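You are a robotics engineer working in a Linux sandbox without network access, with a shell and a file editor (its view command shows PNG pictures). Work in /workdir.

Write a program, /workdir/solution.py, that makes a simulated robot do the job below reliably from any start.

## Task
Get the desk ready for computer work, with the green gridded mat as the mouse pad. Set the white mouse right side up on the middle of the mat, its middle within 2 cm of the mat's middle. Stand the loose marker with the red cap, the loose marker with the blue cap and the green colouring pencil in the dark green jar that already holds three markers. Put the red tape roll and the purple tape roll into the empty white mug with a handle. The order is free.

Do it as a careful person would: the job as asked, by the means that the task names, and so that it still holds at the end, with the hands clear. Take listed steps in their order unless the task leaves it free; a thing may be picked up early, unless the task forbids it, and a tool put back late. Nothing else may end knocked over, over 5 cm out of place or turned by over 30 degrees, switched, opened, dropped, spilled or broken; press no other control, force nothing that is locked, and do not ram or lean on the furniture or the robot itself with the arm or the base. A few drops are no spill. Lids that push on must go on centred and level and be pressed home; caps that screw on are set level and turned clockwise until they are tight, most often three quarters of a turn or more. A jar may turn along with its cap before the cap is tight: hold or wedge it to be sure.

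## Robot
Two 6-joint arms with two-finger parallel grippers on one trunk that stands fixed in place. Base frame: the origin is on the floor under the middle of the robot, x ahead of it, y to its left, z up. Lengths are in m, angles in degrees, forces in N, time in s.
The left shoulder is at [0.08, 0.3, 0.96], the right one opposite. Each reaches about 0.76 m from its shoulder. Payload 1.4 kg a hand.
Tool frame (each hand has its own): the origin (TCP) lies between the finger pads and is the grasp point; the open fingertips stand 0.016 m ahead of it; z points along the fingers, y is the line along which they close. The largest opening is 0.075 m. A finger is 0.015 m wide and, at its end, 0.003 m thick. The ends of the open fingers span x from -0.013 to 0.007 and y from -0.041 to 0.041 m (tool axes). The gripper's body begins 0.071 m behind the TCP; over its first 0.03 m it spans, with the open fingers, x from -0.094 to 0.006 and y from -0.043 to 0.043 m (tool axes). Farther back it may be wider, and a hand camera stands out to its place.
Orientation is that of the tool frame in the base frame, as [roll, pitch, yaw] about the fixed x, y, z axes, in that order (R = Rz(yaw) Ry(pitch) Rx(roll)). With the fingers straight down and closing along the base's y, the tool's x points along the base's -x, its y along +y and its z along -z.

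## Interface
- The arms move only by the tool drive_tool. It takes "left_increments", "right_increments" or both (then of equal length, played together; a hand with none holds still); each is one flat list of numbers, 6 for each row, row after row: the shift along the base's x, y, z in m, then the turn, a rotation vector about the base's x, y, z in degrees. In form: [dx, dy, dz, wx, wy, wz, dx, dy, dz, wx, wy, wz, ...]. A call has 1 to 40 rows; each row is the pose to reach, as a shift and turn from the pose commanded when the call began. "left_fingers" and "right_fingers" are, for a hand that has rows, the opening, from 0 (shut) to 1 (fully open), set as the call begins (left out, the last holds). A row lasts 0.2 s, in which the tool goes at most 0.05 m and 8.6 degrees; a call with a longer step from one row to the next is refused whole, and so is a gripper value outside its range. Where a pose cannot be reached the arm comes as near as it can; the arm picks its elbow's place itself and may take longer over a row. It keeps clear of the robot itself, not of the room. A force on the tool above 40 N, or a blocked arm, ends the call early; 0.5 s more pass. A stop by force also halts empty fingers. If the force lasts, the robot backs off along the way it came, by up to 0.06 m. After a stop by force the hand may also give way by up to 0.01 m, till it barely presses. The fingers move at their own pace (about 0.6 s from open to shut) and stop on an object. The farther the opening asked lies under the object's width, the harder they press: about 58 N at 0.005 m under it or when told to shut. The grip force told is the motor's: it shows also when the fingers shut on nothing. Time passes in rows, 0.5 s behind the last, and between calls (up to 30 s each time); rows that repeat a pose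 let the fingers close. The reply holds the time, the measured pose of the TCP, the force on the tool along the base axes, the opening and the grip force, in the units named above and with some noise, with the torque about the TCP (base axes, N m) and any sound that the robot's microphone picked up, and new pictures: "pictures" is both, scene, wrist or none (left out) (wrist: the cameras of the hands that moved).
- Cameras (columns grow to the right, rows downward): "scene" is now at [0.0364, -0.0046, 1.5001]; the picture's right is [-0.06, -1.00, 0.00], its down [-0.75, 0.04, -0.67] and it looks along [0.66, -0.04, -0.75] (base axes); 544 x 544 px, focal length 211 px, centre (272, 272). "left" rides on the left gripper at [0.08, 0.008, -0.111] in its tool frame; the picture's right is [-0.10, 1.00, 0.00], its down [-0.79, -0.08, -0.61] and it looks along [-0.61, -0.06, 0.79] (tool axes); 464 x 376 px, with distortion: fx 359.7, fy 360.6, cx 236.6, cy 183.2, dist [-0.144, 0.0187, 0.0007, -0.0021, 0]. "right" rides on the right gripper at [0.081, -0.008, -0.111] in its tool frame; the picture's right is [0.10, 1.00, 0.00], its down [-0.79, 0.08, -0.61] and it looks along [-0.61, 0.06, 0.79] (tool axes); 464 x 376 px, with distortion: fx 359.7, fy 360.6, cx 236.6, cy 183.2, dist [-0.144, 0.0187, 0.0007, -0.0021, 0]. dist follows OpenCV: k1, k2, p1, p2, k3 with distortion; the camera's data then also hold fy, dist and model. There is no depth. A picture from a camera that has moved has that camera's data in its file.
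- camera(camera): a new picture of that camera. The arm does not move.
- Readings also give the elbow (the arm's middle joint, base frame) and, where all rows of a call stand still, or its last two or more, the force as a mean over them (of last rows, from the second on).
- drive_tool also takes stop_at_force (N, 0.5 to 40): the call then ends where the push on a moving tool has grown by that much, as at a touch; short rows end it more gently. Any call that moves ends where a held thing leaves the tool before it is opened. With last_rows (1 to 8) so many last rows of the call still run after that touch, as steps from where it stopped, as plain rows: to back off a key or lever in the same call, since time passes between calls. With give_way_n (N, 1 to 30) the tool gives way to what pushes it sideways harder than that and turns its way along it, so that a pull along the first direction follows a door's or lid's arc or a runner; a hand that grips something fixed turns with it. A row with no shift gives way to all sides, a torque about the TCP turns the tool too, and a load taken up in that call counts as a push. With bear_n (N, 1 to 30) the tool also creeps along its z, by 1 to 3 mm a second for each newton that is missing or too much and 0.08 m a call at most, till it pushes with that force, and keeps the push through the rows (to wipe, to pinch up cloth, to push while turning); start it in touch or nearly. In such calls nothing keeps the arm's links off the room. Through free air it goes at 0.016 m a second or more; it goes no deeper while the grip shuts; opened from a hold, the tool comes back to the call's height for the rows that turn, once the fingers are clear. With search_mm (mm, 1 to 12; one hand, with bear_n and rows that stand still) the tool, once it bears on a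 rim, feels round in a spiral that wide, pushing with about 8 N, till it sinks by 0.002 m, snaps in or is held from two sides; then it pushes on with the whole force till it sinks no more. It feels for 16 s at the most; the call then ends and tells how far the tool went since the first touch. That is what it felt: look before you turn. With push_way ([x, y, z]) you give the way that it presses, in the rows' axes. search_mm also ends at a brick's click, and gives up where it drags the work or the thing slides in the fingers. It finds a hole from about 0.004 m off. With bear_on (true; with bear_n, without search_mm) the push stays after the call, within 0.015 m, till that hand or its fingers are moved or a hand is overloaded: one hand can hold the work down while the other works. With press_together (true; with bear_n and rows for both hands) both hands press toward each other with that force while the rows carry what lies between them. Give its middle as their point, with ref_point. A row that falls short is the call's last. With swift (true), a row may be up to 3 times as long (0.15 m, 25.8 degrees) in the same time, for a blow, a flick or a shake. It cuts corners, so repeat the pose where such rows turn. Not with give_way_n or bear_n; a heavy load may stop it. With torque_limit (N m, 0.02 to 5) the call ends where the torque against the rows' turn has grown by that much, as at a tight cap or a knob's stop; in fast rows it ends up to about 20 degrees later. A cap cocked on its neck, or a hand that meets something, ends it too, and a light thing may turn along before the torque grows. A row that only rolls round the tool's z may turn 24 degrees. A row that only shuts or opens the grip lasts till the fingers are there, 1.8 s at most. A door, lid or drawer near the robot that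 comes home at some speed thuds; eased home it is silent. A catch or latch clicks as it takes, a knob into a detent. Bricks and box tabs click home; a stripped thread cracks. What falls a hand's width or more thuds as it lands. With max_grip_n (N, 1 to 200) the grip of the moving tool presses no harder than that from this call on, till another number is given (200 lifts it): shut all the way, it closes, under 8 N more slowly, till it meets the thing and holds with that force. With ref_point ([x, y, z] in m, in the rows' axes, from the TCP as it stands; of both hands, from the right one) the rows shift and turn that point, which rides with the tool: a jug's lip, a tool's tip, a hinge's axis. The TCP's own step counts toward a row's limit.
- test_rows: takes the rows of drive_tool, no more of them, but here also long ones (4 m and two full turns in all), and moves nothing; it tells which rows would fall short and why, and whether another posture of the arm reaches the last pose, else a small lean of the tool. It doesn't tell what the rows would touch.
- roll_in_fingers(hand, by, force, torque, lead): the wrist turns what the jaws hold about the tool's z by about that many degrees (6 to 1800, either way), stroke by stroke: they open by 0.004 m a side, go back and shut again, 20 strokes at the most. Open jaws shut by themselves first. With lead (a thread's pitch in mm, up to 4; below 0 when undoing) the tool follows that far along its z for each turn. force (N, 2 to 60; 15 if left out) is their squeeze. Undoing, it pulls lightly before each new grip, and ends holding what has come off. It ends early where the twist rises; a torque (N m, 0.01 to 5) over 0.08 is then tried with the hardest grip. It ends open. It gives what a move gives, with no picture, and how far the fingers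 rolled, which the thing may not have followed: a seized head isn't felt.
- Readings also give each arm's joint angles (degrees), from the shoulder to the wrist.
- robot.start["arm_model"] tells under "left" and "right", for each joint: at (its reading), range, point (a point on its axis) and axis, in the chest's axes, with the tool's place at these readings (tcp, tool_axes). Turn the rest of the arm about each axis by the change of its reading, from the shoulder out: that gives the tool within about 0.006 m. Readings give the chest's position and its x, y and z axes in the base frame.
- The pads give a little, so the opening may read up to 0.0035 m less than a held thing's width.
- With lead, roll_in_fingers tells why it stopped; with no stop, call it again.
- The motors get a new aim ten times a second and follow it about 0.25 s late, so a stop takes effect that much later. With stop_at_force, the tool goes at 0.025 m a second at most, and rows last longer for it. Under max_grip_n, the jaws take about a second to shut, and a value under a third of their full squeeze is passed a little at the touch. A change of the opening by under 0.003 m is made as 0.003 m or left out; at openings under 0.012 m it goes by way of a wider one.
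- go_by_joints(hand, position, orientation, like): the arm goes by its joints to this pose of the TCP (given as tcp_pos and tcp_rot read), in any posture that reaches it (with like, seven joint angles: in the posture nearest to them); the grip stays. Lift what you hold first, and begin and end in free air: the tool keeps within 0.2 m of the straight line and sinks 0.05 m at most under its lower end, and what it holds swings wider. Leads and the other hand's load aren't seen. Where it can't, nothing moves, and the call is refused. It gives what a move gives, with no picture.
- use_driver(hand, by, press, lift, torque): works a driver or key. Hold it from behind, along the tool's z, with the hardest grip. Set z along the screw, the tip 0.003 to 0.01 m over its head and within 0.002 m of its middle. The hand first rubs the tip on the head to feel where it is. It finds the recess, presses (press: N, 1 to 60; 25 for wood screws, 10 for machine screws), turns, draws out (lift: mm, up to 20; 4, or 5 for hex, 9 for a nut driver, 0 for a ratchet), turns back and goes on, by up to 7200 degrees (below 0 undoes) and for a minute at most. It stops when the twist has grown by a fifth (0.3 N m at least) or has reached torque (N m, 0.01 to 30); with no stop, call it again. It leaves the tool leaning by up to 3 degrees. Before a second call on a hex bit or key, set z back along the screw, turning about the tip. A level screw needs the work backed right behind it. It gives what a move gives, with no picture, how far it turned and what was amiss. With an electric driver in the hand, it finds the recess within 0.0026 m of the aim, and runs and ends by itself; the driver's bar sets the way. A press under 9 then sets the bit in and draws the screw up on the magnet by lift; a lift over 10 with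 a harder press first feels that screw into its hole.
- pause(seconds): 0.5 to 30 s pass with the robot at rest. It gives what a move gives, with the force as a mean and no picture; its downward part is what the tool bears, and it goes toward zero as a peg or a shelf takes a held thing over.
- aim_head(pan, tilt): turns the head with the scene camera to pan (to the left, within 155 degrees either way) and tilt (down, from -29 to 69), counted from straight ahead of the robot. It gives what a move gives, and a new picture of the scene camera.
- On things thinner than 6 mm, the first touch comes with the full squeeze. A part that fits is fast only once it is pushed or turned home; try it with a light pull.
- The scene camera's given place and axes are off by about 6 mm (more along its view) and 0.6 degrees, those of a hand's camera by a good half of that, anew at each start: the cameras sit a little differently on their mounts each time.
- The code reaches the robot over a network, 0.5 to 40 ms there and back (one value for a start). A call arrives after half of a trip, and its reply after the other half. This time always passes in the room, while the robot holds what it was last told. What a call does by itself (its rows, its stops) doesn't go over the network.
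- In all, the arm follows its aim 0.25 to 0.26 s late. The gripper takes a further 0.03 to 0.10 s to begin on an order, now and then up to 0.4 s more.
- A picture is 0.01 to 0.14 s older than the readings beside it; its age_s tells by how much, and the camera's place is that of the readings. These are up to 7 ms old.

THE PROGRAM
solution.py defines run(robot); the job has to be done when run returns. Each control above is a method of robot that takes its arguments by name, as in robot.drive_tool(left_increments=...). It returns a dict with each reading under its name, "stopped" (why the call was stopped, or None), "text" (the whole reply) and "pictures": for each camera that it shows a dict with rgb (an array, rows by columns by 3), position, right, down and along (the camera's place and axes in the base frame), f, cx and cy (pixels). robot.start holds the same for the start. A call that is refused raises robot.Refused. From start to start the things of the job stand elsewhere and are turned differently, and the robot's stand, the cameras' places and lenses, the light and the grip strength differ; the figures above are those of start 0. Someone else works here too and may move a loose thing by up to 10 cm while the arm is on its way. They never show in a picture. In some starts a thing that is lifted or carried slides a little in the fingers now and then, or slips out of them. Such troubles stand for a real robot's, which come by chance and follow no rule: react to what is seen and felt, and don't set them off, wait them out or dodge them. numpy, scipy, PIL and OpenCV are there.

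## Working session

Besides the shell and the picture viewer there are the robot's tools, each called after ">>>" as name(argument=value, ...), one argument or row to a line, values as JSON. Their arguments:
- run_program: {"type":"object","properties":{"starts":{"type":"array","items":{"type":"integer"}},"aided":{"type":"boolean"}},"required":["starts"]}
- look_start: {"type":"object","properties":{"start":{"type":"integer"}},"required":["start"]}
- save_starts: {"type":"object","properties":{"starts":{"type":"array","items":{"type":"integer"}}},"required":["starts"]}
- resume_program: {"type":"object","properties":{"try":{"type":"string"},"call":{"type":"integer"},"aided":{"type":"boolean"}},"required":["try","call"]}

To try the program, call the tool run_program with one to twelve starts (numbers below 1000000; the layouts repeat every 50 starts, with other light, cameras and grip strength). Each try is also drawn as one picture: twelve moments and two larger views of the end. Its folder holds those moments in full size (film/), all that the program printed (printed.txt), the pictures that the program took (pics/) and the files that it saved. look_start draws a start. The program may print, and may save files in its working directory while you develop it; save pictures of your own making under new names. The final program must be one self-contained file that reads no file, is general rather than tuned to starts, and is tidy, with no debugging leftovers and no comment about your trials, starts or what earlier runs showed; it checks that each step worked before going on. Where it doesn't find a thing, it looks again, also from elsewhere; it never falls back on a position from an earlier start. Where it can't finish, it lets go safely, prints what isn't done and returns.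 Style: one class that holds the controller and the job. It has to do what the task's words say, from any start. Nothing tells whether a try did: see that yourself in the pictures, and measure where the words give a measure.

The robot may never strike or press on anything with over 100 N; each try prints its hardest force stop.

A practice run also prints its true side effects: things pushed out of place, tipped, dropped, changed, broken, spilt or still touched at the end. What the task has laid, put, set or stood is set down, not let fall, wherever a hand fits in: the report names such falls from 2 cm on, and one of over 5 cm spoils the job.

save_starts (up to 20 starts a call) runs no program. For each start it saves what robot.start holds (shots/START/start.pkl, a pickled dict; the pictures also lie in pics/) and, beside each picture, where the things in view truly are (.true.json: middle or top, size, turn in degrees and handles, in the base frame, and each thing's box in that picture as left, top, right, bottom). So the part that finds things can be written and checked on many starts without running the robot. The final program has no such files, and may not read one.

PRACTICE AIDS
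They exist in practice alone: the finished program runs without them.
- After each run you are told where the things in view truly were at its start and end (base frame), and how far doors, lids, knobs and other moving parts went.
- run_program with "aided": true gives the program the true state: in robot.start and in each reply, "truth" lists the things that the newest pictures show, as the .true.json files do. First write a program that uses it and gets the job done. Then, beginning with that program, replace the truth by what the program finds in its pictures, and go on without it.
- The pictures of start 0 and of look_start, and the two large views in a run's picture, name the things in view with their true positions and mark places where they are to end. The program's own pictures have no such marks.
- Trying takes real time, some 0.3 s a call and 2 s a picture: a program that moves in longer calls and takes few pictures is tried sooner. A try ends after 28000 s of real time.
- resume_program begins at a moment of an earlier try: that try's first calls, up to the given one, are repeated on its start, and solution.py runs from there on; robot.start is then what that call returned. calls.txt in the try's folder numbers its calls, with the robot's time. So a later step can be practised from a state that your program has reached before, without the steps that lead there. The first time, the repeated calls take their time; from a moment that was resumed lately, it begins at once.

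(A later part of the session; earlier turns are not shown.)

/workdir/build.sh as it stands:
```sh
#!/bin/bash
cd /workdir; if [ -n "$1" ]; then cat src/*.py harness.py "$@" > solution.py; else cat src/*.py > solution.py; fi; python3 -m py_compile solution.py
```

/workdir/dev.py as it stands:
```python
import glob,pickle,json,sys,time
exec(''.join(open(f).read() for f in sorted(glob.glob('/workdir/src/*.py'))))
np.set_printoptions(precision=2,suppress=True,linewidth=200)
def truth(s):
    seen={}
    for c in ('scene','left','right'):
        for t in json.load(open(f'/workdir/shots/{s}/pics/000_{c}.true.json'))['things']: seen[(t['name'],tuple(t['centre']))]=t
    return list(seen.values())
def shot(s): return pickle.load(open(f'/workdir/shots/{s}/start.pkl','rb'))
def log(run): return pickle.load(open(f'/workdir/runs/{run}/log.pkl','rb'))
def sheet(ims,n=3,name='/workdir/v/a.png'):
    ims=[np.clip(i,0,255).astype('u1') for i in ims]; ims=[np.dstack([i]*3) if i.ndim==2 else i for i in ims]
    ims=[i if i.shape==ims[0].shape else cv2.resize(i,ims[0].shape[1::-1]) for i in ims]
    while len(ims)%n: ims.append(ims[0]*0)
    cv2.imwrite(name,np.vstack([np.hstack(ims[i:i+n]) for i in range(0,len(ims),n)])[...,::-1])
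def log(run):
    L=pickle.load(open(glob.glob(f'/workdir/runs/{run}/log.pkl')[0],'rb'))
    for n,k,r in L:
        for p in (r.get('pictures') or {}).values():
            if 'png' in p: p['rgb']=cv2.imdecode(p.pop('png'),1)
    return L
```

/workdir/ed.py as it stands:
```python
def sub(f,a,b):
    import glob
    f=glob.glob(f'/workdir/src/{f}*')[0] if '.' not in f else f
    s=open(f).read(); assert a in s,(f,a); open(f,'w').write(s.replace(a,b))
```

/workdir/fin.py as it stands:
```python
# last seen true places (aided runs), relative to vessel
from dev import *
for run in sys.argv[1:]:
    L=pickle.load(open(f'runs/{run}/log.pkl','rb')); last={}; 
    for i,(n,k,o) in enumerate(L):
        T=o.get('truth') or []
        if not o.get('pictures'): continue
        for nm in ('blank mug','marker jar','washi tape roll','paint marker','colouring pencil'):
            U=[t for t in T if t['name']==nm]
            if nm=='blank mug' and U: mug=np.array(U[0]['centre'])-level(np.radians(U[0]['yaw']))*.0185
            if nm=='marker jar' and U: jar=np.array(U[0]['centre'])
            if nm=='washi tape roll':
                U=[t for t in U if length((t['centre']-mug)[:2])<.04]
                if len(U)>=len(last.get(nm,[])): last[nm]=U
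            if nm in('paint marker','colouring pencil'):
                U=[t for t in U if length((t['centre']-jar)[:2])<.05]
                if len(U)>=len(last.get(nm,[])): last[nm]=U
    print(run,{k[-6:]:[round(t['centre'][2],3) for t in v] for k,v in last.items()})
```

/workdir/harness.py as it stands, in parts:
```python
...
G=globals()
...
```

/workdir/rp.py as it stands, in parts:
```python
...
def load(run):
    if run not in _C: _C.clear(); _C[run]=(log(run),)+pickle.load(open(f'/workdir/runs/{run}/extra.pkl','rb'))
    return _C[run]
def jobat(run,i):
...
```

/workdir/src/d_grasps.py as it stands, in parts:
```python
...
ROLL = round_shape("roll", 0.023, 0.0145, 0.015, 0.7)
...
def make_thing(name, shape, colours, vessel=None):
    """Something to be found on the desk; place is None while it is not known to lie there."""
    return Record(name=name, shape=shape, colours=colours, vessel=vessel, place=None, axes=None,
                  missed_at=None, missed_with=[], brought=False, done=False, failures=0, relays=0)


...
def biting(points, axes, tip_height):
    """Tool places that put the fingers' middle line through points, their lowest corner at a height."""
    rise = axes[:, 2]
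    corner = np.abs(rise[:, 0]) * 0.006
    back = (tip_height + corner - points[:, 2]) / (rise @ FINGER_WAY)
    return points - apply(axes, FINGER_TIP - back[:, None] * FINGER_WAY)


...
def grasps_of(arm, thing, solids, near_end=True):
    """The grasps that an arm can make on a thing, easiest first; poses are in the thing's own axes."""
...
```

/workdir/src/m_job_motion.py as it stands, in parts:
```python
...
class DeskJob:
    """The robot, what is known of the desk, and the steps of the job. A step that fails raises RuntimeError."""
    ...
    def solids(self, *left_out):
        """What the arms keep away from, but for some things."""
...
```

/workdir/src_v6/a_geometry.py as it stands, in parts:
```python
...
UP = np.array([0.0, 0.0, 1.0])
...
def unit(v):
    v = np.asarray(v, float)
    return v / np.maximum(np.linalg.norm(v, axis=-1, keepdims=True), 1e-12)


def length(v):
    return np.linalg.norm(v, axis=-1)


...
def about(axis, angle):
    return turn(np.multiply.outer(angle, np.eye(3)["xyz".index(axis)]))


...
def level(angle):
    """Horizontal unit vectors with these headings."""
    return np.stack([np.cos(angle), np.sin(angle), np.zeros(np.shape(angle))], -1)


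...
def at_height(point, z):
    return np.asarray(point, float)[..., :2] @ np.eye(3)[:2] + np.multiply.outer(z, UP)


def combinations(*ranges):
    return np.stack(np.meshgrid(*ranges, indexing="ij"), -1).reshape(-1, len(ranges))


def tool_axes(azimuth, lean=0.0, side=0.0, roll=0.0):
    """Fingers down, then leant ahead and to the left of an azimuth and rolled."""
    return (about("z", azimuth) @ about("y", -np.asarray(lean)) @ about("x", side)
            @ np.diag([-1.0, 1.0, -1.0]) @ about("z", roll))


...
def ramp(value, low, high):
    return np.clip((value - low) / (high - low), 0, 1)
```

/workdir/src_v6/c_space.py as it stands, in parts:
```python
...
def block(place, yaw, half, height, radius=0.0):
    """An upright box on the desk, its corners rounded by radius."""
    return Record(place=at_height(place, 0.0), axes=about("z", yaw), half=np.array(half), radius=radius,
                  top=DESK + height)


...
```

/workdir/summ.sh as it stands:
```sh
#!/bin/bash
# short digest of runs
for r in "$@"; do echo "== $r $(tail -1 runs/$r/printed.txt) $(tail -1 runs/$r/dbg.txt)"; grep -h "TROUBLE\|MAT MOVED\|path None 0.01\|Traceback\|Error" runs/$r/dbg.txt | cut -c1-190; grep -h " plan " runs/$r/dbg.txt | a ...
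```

>>> run_program(
  starts=[161,164,170,176,180,183],
  aided=true,
)

```text
start 161: the program ran to its end; ended at 491 s after 260 calls; force stops 0; side effects: none; picture: runs/019_start161/film.png
truly, at the start (base frame, m): wireless mouse middle [0.451, 0.21, 0.766], turned -85.0 degrees; craft mat middle [0.53, 0.04, 0.751], turned 90.0 degrees; paint marker middle [0.44, -0.195, 0.756], turned -78.0 degrees; marker jar middle [0.7, 0.058, 0.8], turned 158.0 degrees; paint marker middle [0.48, -0.18, 0.756], turned 90.0 degrees; colouring pencil middle [0.53, -0.179, 0.753], turned 90.0 degrees; washi tape roll middle [0.47, -0.05, 0.759], turned 90.0 degrees; blank mug middle [0.61, -0.131, 0.797], turned 90.0 degrees; washi tape roll middle [0.66, 0.245, 0.757], turned -47.0 degrees; printer copy key middle [0.395, -0.355, 0.868], slid to -0.0 (shut 0.0, open 0.002); printer ink door middle [0.37, -0.36, 0.795], turned to 0.0 degrees (shut 0.0, open 70.0); keyboard enter key middle [0.487, 0.34, 0.763], slid to -0.0 (shut 0.0, open 0.002); keyboard l key middle [0.487, 0.405, 0.763], slid to -0.0 (shut 0.0, open 0.002); keyboard delete key middle [0.534, 0.335, 0.763], slid to -0.0 (shut 0.0, open 0.002); keyboard k key middle [0.487, 0.431, 0.763], slid to -0.0 (shut 0.0, open 0.002); keyboard o key middle [0.51, 0.413, 0.763], slid to -0.0 (shut 0.0, open 0.002)
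truly, at the end (base frame, m): wireless mouse middle [0.527, 0.04, 0.768], turned -88.0 degrees; craft mat middle [0.53, 0.04, 0.751], turned 90.0 degrees; marker jar middle [0.7, 0.058, 0.8], turned 158.0 degrees; paint marker middle [0.707, 0.062, 0.823], turned 30.0 degrees; colouring pencil middle [0.684, 0.047, 0.833], turned 130.0 degrees; blank mug middle [0.609, -0.132, 0.797], turned 92.0 degrees; printer copy key middle [0.395, -0.355, 0.868], slid to -0.0 (shut 0.0, open 0.002); printer test page key middle [0.435, -0.355, 0.868], slid to -0.0 (shut 0.0, open 0.002); printer ink door middle [0.37, -0.36, 0.795], turned to 0.0 degrees (shut 0.0, open 70.0); printer lid middle [0.481, -0.558, 0.875], turned to -0.0 degrees (shut 0.0, open 85.0); keyboard space key middle [0.44, 0.505, 0.763], slid to -0.0 (shut 0.0, open 0.002); printer middle [0.522, -0.525, 0.835], turned -90.0 degrees; keyboard v key middle [0.463, 0.529, 0.763], slid to -0.0 (shut 0.0, open 0.002); keyboard b key middle [0.463, 0.503, 0.763], slid to -0.0 (shut 0.0, open 0.002); keyboard c key middle [0.463, 0.556, 0.763], slid to -0.0 (shut 0.0, open 0.002); keyboard n key middle [0.463, 0.476, 0.763], slid to -0.0 (shut 0.0, open 0.002)
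truly, parts that move: printer copy key slides from 0 (shut) to 2 (open) mm: -0 at the start, -0 to -0 on the way, -0 at the end; printer ink door turns from 0 (shut) to 70 (open) degrees: 0 at the start, 0 to 0 on the way, 0 at the end; keyboard enter key slides from 0 (shut) to 2 (open) mm: -0 at the start, -0 to -0 on the way, -0 at the end; keyboard l key slides from 0 (shut) to 2 (open) mm: -0 at the start, -0 to -0 on the way, -0 at the end; keyboard delete key slides from 0 (shut) to 2 (open) mm: -0 at the start, -0 to -0 on the way, -0 at the end; keyboard k key slides from 0 (shut) to 2 (open) mm: -0 at the start, -0 to -0 on the way, -0 at the end; keyboard o key slides from 0 (shut) to 2 (open) mm: -0 at the start, -0 to -0 on the way, -0 at the end; printer lid turns from 0 (shut) to 85 (open) degrees: -0 at the start, -0 to -0 on the way, -0 at the end
Trouble: stopped in row 5 (right hand): the held thing left the tool; the commanded pose is now the measured one.
The desk is ready.

start 164: the program ran to its end; ended at 514 s after 293 calls; force stops 0; side effects: none; picture: runs/019_start164/film.png
truly, at the start (base frame, m): wireless mouse middle [0.417, 0.25, 0.766], turned -85.0 degrees; craft mat middle [0.48, 0.04, 0.751], turned 90.0 degrees; paint marker middle [0.361, -0.16, 0.756], turned 111.0 degrees; marker jar middle [0.622, 0.094, 0.8], turned -85.0 degrees; paint marker middle [0.43, -0.18, 0.756], turned 90.0 degrees; colouring pencil middle [0.48, -0.179, 0.753], turned 90.0 degrees; washi tape roll middle [0.42, -0.05, 0.759], turned 90.0 degrees; blank mug middle [0.56, -0.131, 0.797], turned 90.0 degrees; washi tape roll middle [0.514, 0.243, 0.757], turned -82.0 degrees; printer copy key middle [0.345,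 -0.355, 0.868], slid to -0.0 (shut 0.0, open 0.002); printer test page key middle [0.385, -0.355, 0.868], slid to -0.0 (shut 0.0, open 0.002); printer ink door middle [0.32, -0.36, 0.795], turned to 0.0 degrees (shut 0.0, open 70.0); keyboard enter key middle [0.437, 0.34, 0.763], slid to -0.0 (shut 0.0, open 0.002); keyboard delete key middle [0.484, 0.335, 0.763], slid to -0.0 (shut 0.0, open 0.002); keyboard p key middle [0.46, 0.386, 0.763], slid to -0.0 (shut 0.0, open 0.002); keyboard l key middle [0.437, 0.405, 0.763], slid to -0.0 (shut 0.0, open 0.002)
truly, at the end (base frame, m): wireless mouse middle [0.474, 0.041, 0.768], turned -88.0 degrees; craft mat middle [0.48, 0.04, 0.751], turned 90.0 degrees; paint marker middle [0.627, 0.114, 0.824], turned 96.0 degrees; marker jar middle [0.622, 0.094, 0.8], turned -84.0 degrees; paint marker middle [0.63, 0.097, 0.824], turned 34.0 degrees; colouring pencil middle [0.612, 0.084, 0.833], turned 36.0 degrees; blank mug middle [0.56, -0.132, 0.797], turned 90.0 degrees; washi tape roll middle [0.56, -0.149, 0.778], turned 36.0 degrees; printer copy key middle [0.345, -0.355, 0.868], slid to -0.0 (shut 0.0, open 0.002); printer test page key middle [0.385, -0.355, 0.868], slid to -0.0 (shut 0.0, open 0.002); printer lid middle [0.431, -0.558, 0.875], turned to -0.0 degrees (shut 0.0, open 85.0); printer ink door middle [0.32, -0.36, 0.795], turned to 0.0 degrees (shut 0.0, open 70.0); printer middle [0.472, -0.525, 0.835], turned -90.0 degrees; keyboard space key middle [0.39, 0.505, 0.763], slid to -0.0 (shut 0.0, open 0.002); keyboard v key middle [0.413, 0.529, 0.763], slid to -0.0 (shut 0.0, open 0.002); keyboard c key middle [0.413, 0.556, 0.763], slid to -0.0 (shut 0.0, open 0.002)
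truly, parts that move: printer copy key slides from 0 (shut) to 2 (open) mm: -0 at the start, -0 to -0 on the way, -0 at the end; printer test page key slides from 0 (shut) to 2 (open) mm: -0 at the start, -0 to -0 on the way, -0 at the end; printer ink door turns from 0 (shut) to 70 (open) degrees: 0 at the start, 0 to 0 on the way, 0 at the end; keyboard enter key slides from 0 (shut) to 2 (open) mm: -0 at the start, -0 to -0 on the way, -0 at the end; keyboard delete key slides from 0 (shut) to 2 (open) mm: -0 at the start, -0 to -0 on the way, -0 at the end; keyboard p key slides from 0 (shut) to 2 (open) mm: -0 at the start, -0 to -0 on the way, -0 at the end; keyboard l key slides from 0 (shut) to 2 (open) mm: -0 at the start, -0 to -0 on the way, -0 at the end; printer lid turns from 0 (shut) to 85 (open) degrees: -0 at the start, -0 to -0 on the way, -0 at the end
Trouble: stopped in row 5 (right hand): the held thing left the tool; the commanded pose is now the measured one.
The desk is ready.

start 170: the program ran to its end; ended at 488 s after 275 calls; force stops 0; side effects: none; picture: runs/019_start170/film.png
truly, at the start (base frame, m): wireless mouse middle [0.521, 0.289, 0.766], turned -85.0 degrees; craft mat middle [0.48, 0.09, 0.751], turned 90.0 degrees; paint marker middle [0.38, -0.13, 0.756], turned 90.0 degrees; marker jar middle [0.64, 0.101, 0.8], turned -165.0 degrees; paint marker middle [0.427, -0.156, 0.756], turned 85.0 degrees; colouring pencil middle [0.48, -0.129, 0.753], turned 90.0 degrees; washi tape roll middle [0.42, 0.0, 0.759], turned 90.0 degrees; blank mug middle [0.56, -0.081, 0.797], turned 90.0 degrees; washi tape roll middle [0.694, 0.201, 0.757], turned 52.0 degrees; printer test page key middle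 [0.385, -0.305, 0.868], slid to -0.0 (shut 0.0, open 0.002); printer copy key middle [0.345, -0.305, 0.868], slid to -0.0 (shut 0.0, open 0.002); printer ink door middle [0.32, -0.31, 0.795], turned to 0.0 degrees (shut 0.0, open 70.0); keyboard enter key middle [0.437, 0.39, 0.763], slid to -0.0 (shut 0.0, open 0.002); keyboard delete key middle [0.484, 0.385, 0.763], slid to -0.0 (shut 0.0, open 0.002); keyboard p key middle [0.46, 0.436, 0.763], slid to -0.0 (shut 0.0, open 0.002); keyboard l key middle [0.437, 0.455, 0.763], slid to -0.0 (shut 0.0, open 0.002)
truly, at the end (base frame, m): wireless mouse middle [0.474, 0.091, 0.768], turned -88.0 degrees; craft mat middle [0.48, 0.09, 0.751], turned 90.0 degrees; paint marker middle [0.656, 0.111, 0.823], turned 42.0 degrees; marker jar middle [0.64, 0.101, 0.8], turned -165.0 degrees; paint marker middle [0.631, 0.094, 0.824], turned -108.0 degrees; colouring pencil middle [0.622, 0.09, 0.833], turned 157.0 degrees; blank mug middle [0.546, -0.135, 0.797], turned 90.0 degrees; printer lid middle [0.431, -0.508, 0.875], turned to -0.0 degrees (shut 0.0, open 85.0); printer copy key middle [0.345, -0.305, 0.868], slid to -0.0 (shut 0.0, open 0.002); printer test page key middle [0.385, -0.305, 0.868], slid to -0.0 (shut 0.0, open 0.002); printer middle [0.472, -0.475, 0.835], turned -90.0 degrees; keyboard space key middle [0.39, 0.555, 0.763], slid to -0.0 (shut 0.0, open 0.002); keyboard c key middle [0.413, 0.606, 0.763], slid to -0.0 (shut 0.0, open 0.002); keyboard x key middle [0.413, 0.632, 0.763], slid to -0.0 (shut 0.0, open 0.002); keyboard v key middle [0.413, 0.579, 0.763], slid to -0.0 (shut 0.0, open 0.002); keyboard z key middle [0.413, 0.659, 0.763], slid to -0.0 (shut 0.0, open 0.002)
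truly, parts that move: printer test page key slides from 0 (shut) to 2 (open) mm: -0 at the start, -0 to -0 on the way, -0 at the end; printer copy key slides from 0 (shut) to 2 (open) mm: -0 at the start, -0 to -0 on the way, -0 at the end; printer ink door turns from 0 (shut) to 70 (open) degrees: 0 at the start, 0 to 0 on the way, 0 at the end; keyboard enter key slides from 0 (shut) to 2 (open) mm: -0 at the start, -0 to -0 on the way, -0 at the end; keyboard delete key slides from 0 (shut) to 2 (open) mm: -0 at the start, -0 to -0 on the way, -0 at the end; keyboard p key slides from 0 (shut) to 2 (open) mm: -0 at the start, -0 to -0 on the way, -0 at the end; keyboard l key slides from 0 (shut) to 2 (open) mm: -0 at the start, -0 to -0 on the way, -0 at the end; printer lid turns from 0 (shut) to 85 (open) degrees: -0 at the start, -0 to -0 on the way, -0 at the end
The desk is ready.

start 176: the program ran to its end; ended at 476 s after 268 calls; force stops 0; side effects: none; picture: runs/019_start176/film.png
truly, at the start (base frame, m): wireless mouse middle [0.499, 0.174, 0.766], turned -85.0 degrees; craft mat middle [0.53, -0.01, 0.751], turned 90.0 degrees; paint marker middle [0.412, -0.169, 0.756], turned -89.0 degrees; marker jar middle [0.709, 0.066, 0.8], turned -150.0 degrees; paint marker middle [0.48, -0.23, 0.756], turned 90.0 degrees; colouring pencil middle [0.53, -0.229, 0.753], turned 90.0 degrees; washi tape roll middle [0.47, -0.1, 0.759], turned 90.0 degrees; blank mug middle [0.602, -0.222, 0.797], turned -83.0 degrees; washi tape roll middle [0.733, 0.2, 0.757], turned -67.0 degrees; printer copy key middle [0.395, -0.405, 0.868], slid to -0.0 (shut 0.0, open 0.002); printer test page key middle [0.435, -0.405, 0.868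], slid to -0.0 (shut 0.0, open 0.002); printer ink door middle [0.37, -0.41, 0.795], turned to 0.0 degrees (shut 0.0, open 70.0); keyboard enter key middle [0.487, 0.29, 0.763], slid to -0.0 (shut 0.0, open 0.002); keyboard l key middle [0.487, 0.355, 0.763], slid to -0.0 (shut 0.0, open 0.002); keyboard p key middle [0.51, 0.336, 0.763], slid to -0.0 (shut 0.0, open 0.002); keyboard m key middle [0.463, 0.4, 0.763], slid to -0.0 (shut 0.0, open 0.002)
truly, at the end (base frame, m): wireless mouse middle [0.524, -0.008, 0.768], turned -86.0 degrees; craft mat middle [0.53, -0.01, 0.751], turned 90.0 degrees; paint marker middle [0.725, 0.077, 0.823], turned 47.0 degrees; marker jar middle [0.709, 0.066, 0.8], turned -150.0 degrees; paint marker middle [0.72, 0.063, 0.823], turned 37.0 degrees; colouring pencil middle [0.688, 0.049, 0.833], turned -151.0 degrees; blank mug middle [0.603, -0.222, 0.797], turned -83.0 degrees; printer copy key middle [0.395, -0.405, 0.868], slid to -0.0 (shut 0.0, open 0.002); printer test page key middle [0.435, -0.405, 0.868], slid to -0.0 (shut 0.0, open 0.002); printer ink door middle [0.37, -0.41, 0.795], turned to 0.0 degrees (shut 0.0, open 70.0); printer lid middle [0.481, -0.608, 0.875], turned to -0.0 degrees (shut 0.0, open 85.0); keyboard space key middle [0.44, 0.455, 0.763], slid to -0.0 (shut 0.0, open 0.002); keyboard v key middle [0.463, 0.479, 0.763], slid to -0.0 (shut 0.0, open 0.002); keyboard b key middle [0.463, 0.453, 0.763], slid to -0.0 (shut 0.0, open 0.002); keyboard c key middle [0.463, 0.506, 0.763], slid to -0.0 (shut 0.0, open 0.002); keyboard n key middle [0.463, 0.426, 0.763], slid to -0.0 (shut 0.0, open 0.002)
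truly, parts that move: printer copy key slides from 0 (shut) to 2 (open) mm: -0 at the start, -0 to -0 on the way, -0 at the end; printer test page key slides from 0 (shut) to 2 (open) mm: -0 at the start, -0 to -0 on the way, -0 at the end; printer ink door turns from 0 (shut) to 70 (open) degrees: 0 at the start, 0 to 0 on the way, 0 at the end; keyboard enter key slides from 0 (shut) to 2 (open) mm: -0 at the start, -0 to -0 on the way, -0 at the end; keyboard l key slides from 0 (shut) to 2 (open) mm: -0 at the start, -0 to -0 on the way, -0 at the end; keyboard p key slides from 0 (shut) to 2 (open) mm: -0 at the start, -0 to -0 on the way, -0 at the end; keyboard m key slides from 0 (shut) to 2 (open) mm: -0 at the start, -0 to -0 on the way, -0 at the end; keyboard k key slides from 0 (shut) to 2 (open) mm: -0 at the start, -0 to -0 on the way, -0 at the end
Trouble: there is no way to take hold of the purple tape roll.
The desk is ready.

start 180: the program ran to its end; ended at 433 s after 243 calls; force stops 0; side effects: none; picture: runs/019_start180/film.png
truly, at the start (base frame, m): wireless mouse middle [0.379, 0.192, 0.766], turned -85.0 degrees; craft mat middle [0.48, -0.01, 0.751], turned 90.0 degrees; paint marker middle [0.377, -0.269, 0.756], turned 76.0 degrees; marker jar middle [0.64, -0.001, 0.8], turned 87.0 degrees; paint marker middle [0.43, -0.23, 0.756], turned 90.0 degrees; colouring pencil middle [0.468, -0.233, 0.753], turned 82.0 degrees; washi tape roll middle [0.42, -0.1, 0.759], turned 90.0 degrees; blank mug middle [0.56, -0.181, 0.797], turned 90.0 degrees; washi tape roll middle [0.676, 0.108, 0.757], turned 23.0 degrees; printer test page key middle [0.385, -0.405, 0.868], slid to -0.0 (shut 0.0, open 0.002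); printer copy key middle [0.345, -0.405, 0.868], slid to -0.0 (shut 0.0, open 0.002); keyboard enter key middle [0.437, 0.29, 0.763], slid to -0.0 (shut 0.0, open 0.002); keyboard l key middle [0.437, 0.355, 0.763], slid to -0.0 (shut 0.0, open 0.002); keyboard p key middle [0.46, 0.336, 0.763], slid to -0.0 (shut 0.0, open 0.002); keyboard o key middle [0.46, 0.363, 0.763], slid to -0.0 (shut 0.0, open 0.002); keyboard k key middle [0.437, 0.381, 0.763], slid to -0.0 (shut 0.0, open 0.002)
truly, at the end (base frame, m): wireless mouse middle [0.477, -0.009, 0.768], turned -88.0 degrees; craft mat middle [0.48, -0.01, 0.751], turned 90.0 degrees; paint marker middle [0.653, -0.002, 0.819], turned 40.0 degrees; marker jar middle [0.64, -0.001, 0.8], turned 87.0 degrees; paint marker middle [0.643, 0.006, 0.824], turned 35.0 degrees; colouring pencil middle [0.623, -0.01, 0.833], turned -142.0 degrees; blank mug middle [0.561, -0.182, 0.797], turned 90.0 degrees; printer copy key middle [0.345, -0.405, 0.868], slid to -0.0 (shut 0.0, open 0.002); printer test page key middle [0.385, -0.405, 0.868], slid to -0.0 (shut 0.0, open 0.002); printer ink door middle [0.32, -0.41, 0.795], turned to 0.0 degrees (shut 0.0, open 70.0); printer lid middle [0.431, -0.608, 0.875], turned to -0.0 degrees (shut 0.0, open 85.0); keyboard space key middle [0.39, 0.455, 0.763], slid to -0.0 (shut 0.0, open 0.002); printer middle [0.472, -0.575, 0.835], turned -90.0 degrees; keyboard v key middle [0.413, 0.479, 0.763], slid to -0.0 (shut 0.0, open 0.002); keyboard b key middle [0.413, 0.453, 0.763], slid to -0.0 (shut 0.0, open 0.002); keyboard c key middle [0.413, 0.506, 0.763], slid to -0.0 (shut 0.0, open 0.002)
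truly, parts that move: printer test page key slides from 0 (shut) to 2 (open) mm: -0 at the start, -0 to -0 on the way, -0 at the end; printer copy key slides from 0 (shut) to 2 (open) mm: -0 at the start, -0 to -0 on the way, -0 at the end; keyboard enter key slides from 0 (shut) to 2 (open) mm: -0 at the start, -0 to -0 on the way, -0 at the end; keyboard l key slides from 0 (shut) to 2 (open) mm: -0 at the start, -0 to -0 on the way, -0 at the end; keyboard p key slides from 0 (shut) to 2 (open) mm: -0 at the start, -0 to -0 on the way, -0 at the end; keyboard o key slides from 0 (shut) to 2 (open) mm: -0 at the start, -0 to -0 on the way, -0 at the end; keyboard k key slides from 0 (shut) to 2 (open) mm: -0 at the start, -0 to -0 on the way, -0 at the end; printer ink door turns from 0 (shut) to 70 (open) degrees: 0 at the start, 0 to 0 on the way, 0 at the end
The desk is ready.

start 183: the program ran to its end; ended at 451 s after 252 calls; force stops 0; side effects: none; picture: runs/019_start183/film.png
truly, at the start (base frame, m): wireless mouse middle [0.375, 0.218, 0.766], turned -85.0 degrees; craft mat middle [0.48, 0.04, 0.751], turned 90.0 degrees; paint marker middle [0.37, -0.21, 0.756], turned 63.0 degrees; marker jar middle [0.642, 0.086, 0.8], turned 160.0 degrees; paint marker middle [0.432, -0.162, 0.756], turned -93.0 degrees; colouring pencil middle [0.48, -0.179, 0.753], turned 90.0 degrees; washi tape roll middle [0.42, -0.05, 0.759], turned 90.0 degrees; blank mug middle [0.56, -0.131, 0.797], turned 90.0 degrees; washi tape roll middle [0.635, 0.225, 0.757], turned 104.0 degrees; printer copy key middle [0.345, -0.355, 0.868], slid to -0.0 (shut 0.0, open 0.002); printer test page key middle [0.385, -0.355, 0.868], slid to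 -0.0 (shut 0.0, open 0.002); printer ink door middle [0.32, -0.36, 0.795], turned to 0.0 degrees (shut 0.0, open 70.0); keyboard enter key middle [0.437, 0.34, 0.763], slid to -0.0 (shut 0.0, open 0.002); keyboard delete key middle [0.484, 0.335, 0.763], slid to -0.0 (shut 0.0, open 0.002); keyboard p key middle [0.46, 0.386, 0.763], slid to -0.0 (shut 0.0, open 0.002); keyboard l key middle [0.437, 0.405, 0.763], slid to -0.0 (shut 0.0, open 0.002)
truly, at the end (base frame, m): wireless mouse middle [0.477, 0.041, 0.768], turned -87.0 degrees; craft mat middle [0.48, 0.04, 0.751], turned 90.0 degrees; paint marker middle [0.655, 0.101, 0.823], turned 37.0 degrees; marker jar middle [0.642, 0.086, 0.8], turned 160.0 degrees; paint marker middle [0.647, 0.091, 0.823], turned -142.0 degrees; colouring pencil middle [0.627, 0.073, 0.833], turned 32.0 degrees; blank mug middle [0.534, -0.187, 0.797], turned 95.0 degrees; printer copy key middle [0.345, -0.355, 0.868], slid to -0.0 (shut 0.0, open 0.002); printer test page key middle [0.385, -0.355, 0.868], slid to -0.0 (shut 0.0, open 0.002); printer lid middle [0.431, -0.558, 0.875], turned to -0.0 degrees (shut 0.0, open 85.0); printer ink door middle [0.32, -0.36, 0.795], turned to 0.0 degrees (shut 0.0, open 70.0); printer middle [0.472, -0.525, 0.835], turned -90.0 degrees; keyboard space key middle [0.39, 0.505, 0.763], slid to -0.0 (shut 0.0, open 0.002); keyboard b key middle [0.413, 0.503, 0.763], slid to -0.0 (shut 0.0, open 0.002); keyboard v key middle [0.413, 0.529, 0.763], slid to -0.0 (shut 0.0, open 0.002); keyboard n key middle [0.413, 0.476, 0.763], slid to -0.0 (shut 0.0, open 0.002)
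truly, parts that move: printer copy key slides from 0 (shut) to 2 (open) mm: -0 at the start, -0 to -0 on the way, -0 at the end; printer test page key slides from 0 (shut) to 2 (open) mm: -0 at the start, -0 to -0 on the way, -0 at the end; printer ink door turns from 0 (shut) to 70 (open) degrees: 0 at the start, 0 to 0 on the way, 0 at the end; keyboard enter key slides from 0 (shut) to 2 (open) mm: -0 at the start, -0 to -0 on the way, -0 at the end; keyboard delete key slides from 0 (shut) to 2 (open) mm: -0 at the start, -0 to -0 on the way, -0 at the end; keyboard p key slides from 0 (shut) to 2 (open) mm: -0 at the start, -0 to -0 on the way, -0 at the end; keyboard l key slides from 0 (shut) to 2 (open) mm: -0 at the start, -0 to -0 on the way, -0 at the end; printer lid turns from 0 (shut) to 85 (open) degrees: -0 at the start, -0 to -0 on the way, -0 at the end
The desk is ready.
```

```bash
cd /workdir && python3 fin.py $(ls runs | grep 019_); ./summ.sh 019_start176 019_start170 019_start183; grep -B6 -A12 TROUBLE runs/019_start176/dbg.txt | cut -c1-170; cp -r src src_v7
```

```text
019_start161 {'e roll': [0.763, 0.778], 'marker': [0.823, 0.823, 0.824, 0.823, 0.822], 'pencil': [0.833]}
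019_start164 {'e roll': [0.763, 0.778], 'marker': [0.824, 0.824, 0.824, 0.824, 0.824], 'pencil': [0.833]}
019_start170 {'e roll': [0.763, 0.778], 'marker': [0.823, 0.824, 0.824, 0.824, 0.824], 'pencil': [0.833]}
019_start176 {'e roll': [0.763, 0.778], 'marker': [0.823, 0.823, 0.824, 0.824, 0.824], 'pencil': [0.833]}
019_start180 {'e roll': [0.763, 0.778], 'marker': [0.819, 0.824, 0.824, 0.823, 0.824], 'pencil': [0.833]}
019_start183 {'e roll': [0.763, 0.875], 'marker': [0.823, 0.823, 0.824, 0.822, 0.822], 'pencil': [0.833]}
== 019_start176 The desk is ready. [268] end t= 475.9
[89] TROUBLE there is no way to take hold of the purple tape roll ['put_away', 'reach_for', 'plan']
tap:r7.0 tap:l>r26.6 tap:l>r26.6 tap:r1.1 red:r0.0 blu:r0.0 gre:r0.6 whi:l0.3 
2 -1 7 7 12 left
4.73 4.39 5.81 5.20 3.03 within
== 019_start170 The desk is ready. [275] end t= 488.1
tap:r6.3 tap:l>r6.3 tap:r1.0 red:r0.0 blu:r0.0 gre:r0.1 whi:l4.0 
2 57 4 5 5 10 left
2.09 3.31 6.16 5.50 2.43 within
== 019_start183 The desk is ready. [252] end t= 450.7
tap:r6.3 tap:l>r4.1 tap:r1.0 red:r1.2 blu:r0.0 gre:r0.0 whi:l0.0 
0 2 6 3 11 left
1.82 2.87 6.04 1.29 2.16 within
[82]   lower left [ 2 -1  2] [-4.1, -1.1, 0.9]
[83]   grip 0.019 -> 0.0185 [ 610 -215  822] [-0.7, -1.4, -0.3]
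[85]    within red tape roll 4.73
[85] survey t= 156.4
[87]  plan purple tape roll left cost 26.6 relay right 2s z [ 0.81 -0.14 -0.57]
[89]    near le tape roll 0.82 shift [9 3 0] 0.0deg err [9 3 0]
[89] TROUBLE there is no way to take hold of the purple tape roll ['put_away', 'reach_for', 'plan']
[89] survey t= 173.2
[91]    desk le tape roll 1.18 [733 200] 0 err [0 0 0]
[91]  plan purple tape roll left cost 26.6 relay right 2s z [ 0.81 -0.14 -0.57]
[93]    near le tape roll 0.95 shift [5 4 0] 0.0deg err [4 3 0]
[100]   grip 0.000 -> 0.006 [733 188 775] [3.4, -0.8, 0.6]
[108]   lower left [0 1 3] [1.1, -1.3, 2.3]
[109]   grip 0.028 -> 0.0281 [478 -25 775] [0.7, -0.9, 2.2]
[111] survey t= 217.9
[113]    desk le tape roll 1.34 [480  -6] 0 err [ 1  0 -2]
[113]  plan purple tape roll right cost 1.1 relay None 1s z [ 0.34  0.06 -0.94]
[115]    near le tape roll 1.12 shift [-3 -1  0] 0.0deg err [-2  0  0]
[122]   grip 0.000 -> 0.0108 [475 -25 772] [-4.0, -2.9, 2.2]
```

```bash
cd /workdir && cat > h21.py <<'E'
from rp import *
rows=[]
for s in range(36):
    T=truth(s); mat=[t for t in T if t['name']=='craft mat'][0]; m=np.array(mat['centre']); R=about('z',np.radians(mat['yaw']-90))
    g=lambda n:[np.array(t['centre']) for t in T if t['name']==n]
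    rolls=sorted(g('washi tape roll'),key=lambda p:((p-m)@R)[1]); 
    f=lambda p:((p-m)@R*1000)[:2].round().astype(int).tolist()
    print(s,(m[:2]*1000).round(),mat['yaw'],'purple',f(rolls[-1]),round(length(rolls[-1][:2]-[.06,.3]),3),'red',f(rolls[0]),'jar',[f(p) for p in g('marker jar')],'mug',[f(p) for p in g('blank mug')],'mouse',[f(p) for p in g('wireless mouse')])
E
python3 h21.py
```

```text
0 [480.  90.] 90.0 purple [206, 209] 0.626 red [-60, -90] jar [[166, 35]] mug [[80, -171]] mouse [[-65, 191]]
1 [519.  50.] -180.0 purple [-60, -90] 0.63 red [185, -115] jar [[63, -186]] mug [[-181, -91]] mouse [[175, -10]]
2 [480.  40.] 90.0 purple [108, 180] 0.534 red [-60, -90] jar [[213, 39]] mug [[80, -171]] mouse [[-64, 170]]
3 [413.  48.] -6.0 purple [-160, 92] 0.472 red [-60, -90] jar [[-62, 208]] mug [[168, 115]] mouse [[-153, -17]]
4 [473.   0.] -1.0 purple [-190, 78] 0.506 red [-60, -90] jar [[-50, 183]] mug [[179, 90]] mouse [[-188, -57]]
5 [480.  90.] 90.0 purple [61, 190] 0.481 red [-60, -90] jar [[199, 143]] mug [[80, -171]] mouse [[-65, 186]]
6 [480.  90.] 90.0 purple [66, 169] 0.488 red [-60, -90] jar [[171, 51]] mug [[80, -171]] mouse [[-69, 196]]
7 [430. -10.] 90.0 purple [137, 175] 0.525 red [-60, -90] jar [[155, 65]] mug [[80, -171]] mouse [[5, 180]]
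8 [452. 120.] -176.0 purple [-60, -89] 0.538 red [183, -209] jar [[14, -197]] mug [[-208, -94]] mouse [[167, -8]]
9 [276. 332.] 135.0 purple [207, 224] 0.394 red [-60, -90] jar [[159, 97]] mug [[81, -171]] mouse [[66, 211]]
10 [480.  40.] 90.0 purple [113, 215] 0.535 red [-60, -90] jar [[147, 54]] mug [[80, -216]] mouse [[3, 177]]
11 [530.  40.] 90.0 purple [130, 205] 0.603 red [-60, -90] jar [[170, 18]] mug [[80, -171]] mouse [[-79, 170]]
12 [480.  90.] 90.0 purple [62, 174] 0.483 red [-60, -90] jar [[192, 140]] mug [[80, -171]] mouse [[-95, 166]]
13 [480.  40.] 90.0 purple [150, 181] 0.575 red [-60, -90] jar [[161, 42]] mug [[80, -171]] mouse [[-38, 197]]
14 [480.  40.] 90.0 purple [34, 203] 0.458 red [-60, -90] jar [[142, 54]] mug [[80, -171]] mouse [[-63, 210]]
15 [489.  46.] 1.0 purple [-203, 177] 0.604 red [-61, -90] jar [[-73, 219]] mug [[179, 118]] mouse [[-183, 14]]
16 [444.  61.] -174.0 purple [-61, -90] 0.561 red [184, -170] jar [[23, -220]] mug [[-228, -86]] mouse [[167, 33]]
17 [480. -10.] 90.0 purple [153, 227] 0.579 red [-60, -90] jar [[147, 37]] mug [[80, -171]] mouse [[-73, 174]]
18 [530. -10.] 90.0 purple [205, 133] 0.698 red [-60, -90] jar [[203, 45]] mug [[80, -171]] mouse [[-3, 194]]
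19 [530.  40.] 90.0 purple [141, 170] 0.618 red [-60, -90] jar [[161, 60]] mug [[80, -171]] mouse [[-68, 190]]
20 [480.  90.] 90.0 purple [214, 111] 0.642 red [-60, -90] jar [[160, 11]] mug [[80, -171]] mouse [[41, 199]]
21 [480.  40.] 90.0 purple [146, 229] 0.567 red [-60, -90] jar [[184, 50]] mug [[80, -171]] mouse [[30, 181]]
22 [480.  40.] 90.0 purple [194, 230] 0.615 red [-60, -90] jar [[142, 93]] mug [[80, -171]] mouse [[-7, 172]]
23 [530.  40.] 90.0 purple [198, 154] 0.676 red [-60, -90] jar [[178, 18]] mug [[80, -171]] mouse [[68, 186]]
24 [430.  40.] 90.0 purple [1, 186] 0.378 red [-60, -90] jar [[198, 108]] mug [[80, -171]] mouse [[-108, 174]]
25 [449.  24.] -7.0 purple [-210, 142] 0.562 red [-59, -90] jar [[-115, 218]] mug [[190, 135]] mouse [[-164, -46]]
26 [530. -10.] 90.0 purple [203, 210] 0.68 red [-60, -90] jar [[179, 76]] mug [[72, -212]] mouse [[-31, 184]]
27 [480.  40.] 90.0 purple [70, 227] 0.491 red [-60, -90] jar [[181, 37]] mug [[80, -171]] mouse [[-88, 180]]
28 [480. -10.] 90.0 purple [214, 127] 0.66 red [-60, -90] jar [[185, 37]] mug [[80, -171]] mouse [[-16, 176]]
29 [530.  90.] 90.0 purple [71, 210] 0.541 red [-60, -90] jar [[155, 101]] mug [[80, -171]] mouse [[-31, 182]]
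30 [480. -10.] 90.0 purple [196, 118] 0.645 red [-60, -90] jar [[160, 9]] mug [[80, -171]] mouse [[-101, 202]]
31 [492. 116.] -1.0 purple [-184, 123] 0.558 red [-60, -90] jar [[-32, 204]] mug [[195, 121]] mouse [[-168, -67]]
32 [480.  40.] 90.0 purple [46, 166] 0.475 red [-60, -90] jar [[183, 84]] mug [[80, -171]] mouse [[-92, 195]]
33 [480.  40.] 90.0 purple [155, 185] 0.58 red [-60, -90] jar [[162, 46]] mug [[80, -171]] mouse [[-105, 178]]
34 [530. -10.] 90.0 purple [70, 189] 0.553 red [-60, -90] jar [[148, 54]] mug [[80, -171]] mouse [[-106, 196]]
35 [480.  40.] 90.0 purple [5, 171] 0.434 red [-60, -90] jar [[164, 18]] mug [[80, -171]] mouse [[-106, 184]]
```

```bash
cd /workdir && cat > h22.py <<'E'
from rp import *
import dev
j,v,a=jobat('019_start176',87); t=j.loose[1]; t.axes=np.eye(3); j.jar.place=np.array([.68,.0,.8])
def rg(top):
    def roll_grasps(shape,_):
        azimuth, lean, wall = combinations(np.radians(np.arange(0, 360, 10)), np.radians(np.arange(0, top, 5)), (1, -1)).T
        axes = tool_axes(azimuth, lean)
        points = axes[:, :, 1] * (0.0165 * wall)[:, None] + shape.height / 2 * UP
        return biting(points, axes, 0.003 - shape.height / 2), axes, ((lean - 0.33) / 0.3) ** 2, 0.028
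    return roll_grasps
print([ (s.place[:2].round(3),s.half.round(3),round(s.top,3)) for s in j.furniture])
for top in (56,66,76):
    dev.roll_grasps=rg(top); print(top)
    for y in (.1,.13,.16,.19,.22):
        out=[]
        for x in np.arange(.70,.781,.01):
            t.place=np.array([x,y,.7575]); G=grasps_of(j.arms[0],t,j.solids(t))
            out.append(f'{G[0].cost:4.0f}/{np.degrees(np.arccos(-G[0].axes[2,2])):.0f}' if G else '   -   ')
        print(y,*out)
E
python3 h22.py
```

```text
[(array([ 1.03, -0.01]), array([0.24, 1.  ]), 1.75), (array([ 0.55, -0.6 ]), array([0.22, 0.23]), 0.92), (array([0.49, 0.44]), array([0.06, 0.2 ]), 0.766), (array([0.67, 0.41]), array([0.1 , 0.15]), 0.905)]
56
0.1    7/50   15/55    -       -       -       -       -       -       -   
0.13    6/50   15/55   15/55    -       -       -       -       -       -   
0.16    7/50    5/50   15/55   16/55    -       -       -       -       -   
0.19    3/45    6/50    6/50   15/55    -       -       -       -       -   
0.22    9/45    7/50    5/50   15/55    -       -       -       -       -   
66
0.1    7/50   15/55    -       -       -       -       -       -       -   
0.13    6/50   15/55   15/55    -       -       -       -       -       -   
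0.16    7/50    5/50   15/55   16/55    -       -       -       -       -   
0.19    3/45    6/50    6/50   15/55    -       -       -       -       -   
0.22    9/45    7/50    5/50   15/55    -       -       -       -       -   
76
0.1    7/50   15/55    -       -       -       -       -       -       -   
0.13    6/50   15/55   15/55    -       -       -       -       -       -   
0.16    7/50    5/50   15/55   16/55    -       -       -       -       -   
0.19    3/45    6/50    6/50   15/55    -       -       -       -       -   
0.22    9/45    7/50    5/50   15/55    -       -       -       -       -   
```

```bash
cd /workdir && cat > h23.py <<'E'
from rp import *
A=[]
for f in sorted(glob.glob('runs/01[3-9]*/extra.pkl')):
    V,S=pickle.load(open(f,'rb')); d=pickle.loads(S[sorted(S)[1]]); A.append((f.split('/')[1],d['arms']))
pickle.dump(A,open('/tmp/arms.pkl','wb')); print(len(A))
E
python3 h23.py; cat > h24.py <<'E'
from rp import *
A=pickle.load(open('/tmp/arms.pkl','rb'))
t=make_thing('r',ROLL,()); t.axes=np.eye(3); wall=[block((1.03,0),0,(.24,1),1.)]
R=[]
for run,arms in A:
    a=arms[0]; u=unit(np.array([.735,.123,0])-at_height(a.base,0)); lo,hi=.6,.78
    for _ in range(7):
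        m=(lo+hi)/2; t.place=at_height(a.base+u*m,.7575)
        lo,hi=(m,hi) if grasps_of(a,t,[]) else (lo,m)
    R.append(lo)
print(a.base,np.percentile(R,[0,5,25,50,75,100]).round(3).tolist(), a.links,a.wrist*1000,np.degrees(a.limits).round())
E
python3 h24.py; sed -n 1,45p src/a_geometry.py; grep -n "def tool_axes" -A8 src/a_geometry.py
```

```text
59
[0.06 0.3  0.96] [0.686, 0.691, 0.697, 0.708, 0.711, 0.724] (np.float64(0.020000249998437525), np.float64(0.2640364747530159), np.float64(0.25217170737416206), np.float64(0.0740365525954499)) [ -43.95   -0.   -166.32] [[-148.  173.]
 [ -88.  118.]
 [   2.  175.]
 [ -88.   88.]
 [   2.  178.]
 [-118.  118.]]
"""Get the desk ready: tape rolls into the mug, pens into the jar, mouse onto the mat.

The gridded mat doubles as a calibration target: the head camera and both arms are
measured against it first, so that all later poses are true poses in the base frame.
"""
from functools import cache
from types import SimpleNamespace as Record

import cv2
import numpy as np
from scipy import ndimage
from scipy.optimize import least_squares
from scipy.spatial.transform import Rotation

DESK = 0.75
MAT_TOP = DESK + 0.002
MAT_HALF = np.array([0.13, 0.095])
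GRID = 0.02

UP = np.array([0.0, 0.0, 1.0])
MOVING_JOINTS = [0, 1, 3, 4, 5, 6]
FULL_OPENING = 0.075
# A finger from tip to root: tool z, tool x of its flared edge, thickness.
FINGER_PROFILE = np.array([[16, -5, 3], [2, -16, 5], [-9, -26, 7.5], [-16, -32, 9.5], [-31, -45, 16],
                           [-40, -60, 20], [-50, -92, 25]]) / 1000
FINGER_BACK = 0.007
FINGER_TIP = np.array([0.001, 0.0, 0.016])
FINGER_WAY = np.array([0.326, 0.0, 0.945])
BODY_SPHERES = 17
NO_LOAD = np.zeros((0, 4))
# Friction lets a joint rest this far behind its command, going down and going up in angle.
JOINT_DRAG = np.radians([[-0.33, -1.0, -0.5, -0.45, -0.35, -0.3], [0.33, 0.62, 0.5, 0.3, 0.3, 0.35]])
# The gears' play lets a joint trail its motor's reading by this much.
JOINT_PLAY = np.radians([0.13, 0.07, 0.0, 0.0, 0.06, 0.05])
# Spread of an arm's errors: joint zeros, place and turn of its base and of its camera, place of its hand.
ERROR_SPREAD = np.r_[np.radians([1, 1, 1, 2.5, 2.5, 2.5]), [0.005] * 3, np.radians([0.7] * 3),
                     [0.004] * 3, np.radians([0.35] * 3), [0.002, 0.002, 0.004]]
# Two edges of an open finger in the tool frame, as the hand camera sees them.
FINGER_EDGES = np.array([
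    [[6.2, 40.6, 16.1], [6.9, 42.5, 2.1], [6.1, 45.1, -9.3], [6.8, 46.8, -15.8], [5.9, 56.8, -37.1]],
    [[5.2, 37.9, 16.4], [-4.2, 37.6, 15.1], [-7.1, 37.4, 11.5], [-21.9, 37.8, -4.8], [-29.7, 38.3, -14.1]]]) / 1000


# ---------------------------------------------------------------- geometry

90:def tool_axes(azimuth, lean=0.0, side=0.0, roll=0.0):
91-    """Fingers down, then leant ahead and to the left of an azimuth and rolled."""
92-    return (about("z", azimuth) @ about("y", -np.asarray(lean)) @ about("x", side)
93-            @ np.diag([-1.0, 1.0, -1.0]) @ about("z", roll))
94-
95-
96-# ---------------------------------------------------------------- arms
97-
98-def read_pose(reply, hand):
```

```bash
cd /workdir && python3 - <<'E'
from ed import sub
sub('d_','''    """Grasps on the wall of a roll, one finger in its hole."""
    azimuth, lean, wall = combinations(np.radians(np.arange(0, 360, 10)), np.radians(np.arange(0, 56, 5)), (1, -1)).T
    axes = tool_axes(azimuth, lean)
    points = axes[:, :, 1] * (0.0165 * wall)[:, None] + shape.height / 2 * UP
    return biting(points, axes, 0.003 - shape.height / 2), axes, ((lean - 0.33) / 0.3) ** 2, 0.028
''','''    """Grasps on the wall of a roll, one finger in its hole; at the end of the reach, nearer and less deep."""
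    azimuth, lean, wall, short = combinations(np.radians(np.arange(0, 360, 10)), np.radians(np.r_[0:50:5, 50:61:2]),
                                              (1, -1), (0.0, 0.004)).T
    axes = tool_axes(azimuth, lean)
    points = axes[:, :, 1] * (0.0165 * wall)[:, None] - level(azimuth) * short[:, None] + shape.height / 2 * UP
    cost = ((lean - 0.33) / 0.3) ** 2 + np.where(lean > 0.8, 8, np.inf) * ramp(short, 0.0, 0.004)
    return biting(points, axes, 0.003 + short - shape.height / 2), axes, cost, 0.028
''')
sub('d_','''    cost = ((lean - 0.33) / 0.3) ** 2 + np.where(lean > 0.8, 8, np.inf) * ramp(short, 0.0, 0.004)
    return biting(points, axes, 0.003 + short - shape.height / 2), axes, cost, 0.028
''','''    cost = ((lean - 0.33) / 0.3) ** 2 + 8 * (short > 0)
    return biting(points, axes, 0.003 + short - shape.height / 2), axes, cost, 0.028
''')
E
python3 h24.py; cat > x4.py <<'E'


_rg=roll_grasps
def roll_grasps(shape,_):
    p,R,c,o=_rg(shape,_); short=np.arange(len(c))%2==1; lean=np.degrees(np.arccos(-R[:,2,2]))
    if FAR[0]: c=np.where(short&(lean>53),c-8-lean*.3+10,np.inf)
    return p,R,c,o
FAR=[False]
_plan=DeskJob.plan
def plan(j,t):
    FAR[0]=t.place[0]>.65
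    try: return _plan(j,t)
    finally: FAR[0]=False
DeskJob.plan=plan
_go=grasps_of
def grasps_of(arm,thing,solids,near_end=True):
    FAR[0]=thing.place[0]>.65
    return _go(arm,thing,solids,near_end)
DeskJob.pending=lambda j:[t for t in j.loose[1:2] if not t.done and t.failures<6]
E
./build.sh x4.py
```

```text
[0.06 0.3  0.96] [0.697, 0.701, 0.707, 0.718, 0.722, 0.734] (np.float64(0.020000249998437525), np.float64(0.2640364747530159), np.float64(0.25217170737416206), np.float64(0.0740365525954499)) [ -43.95   -0.   -166.32] [[-148.  173.]
 [ -88.  118.]
 [   2.  175.]
 [ -88.   88.]
 [   2.  178.]
 [-118.  118.]]
```

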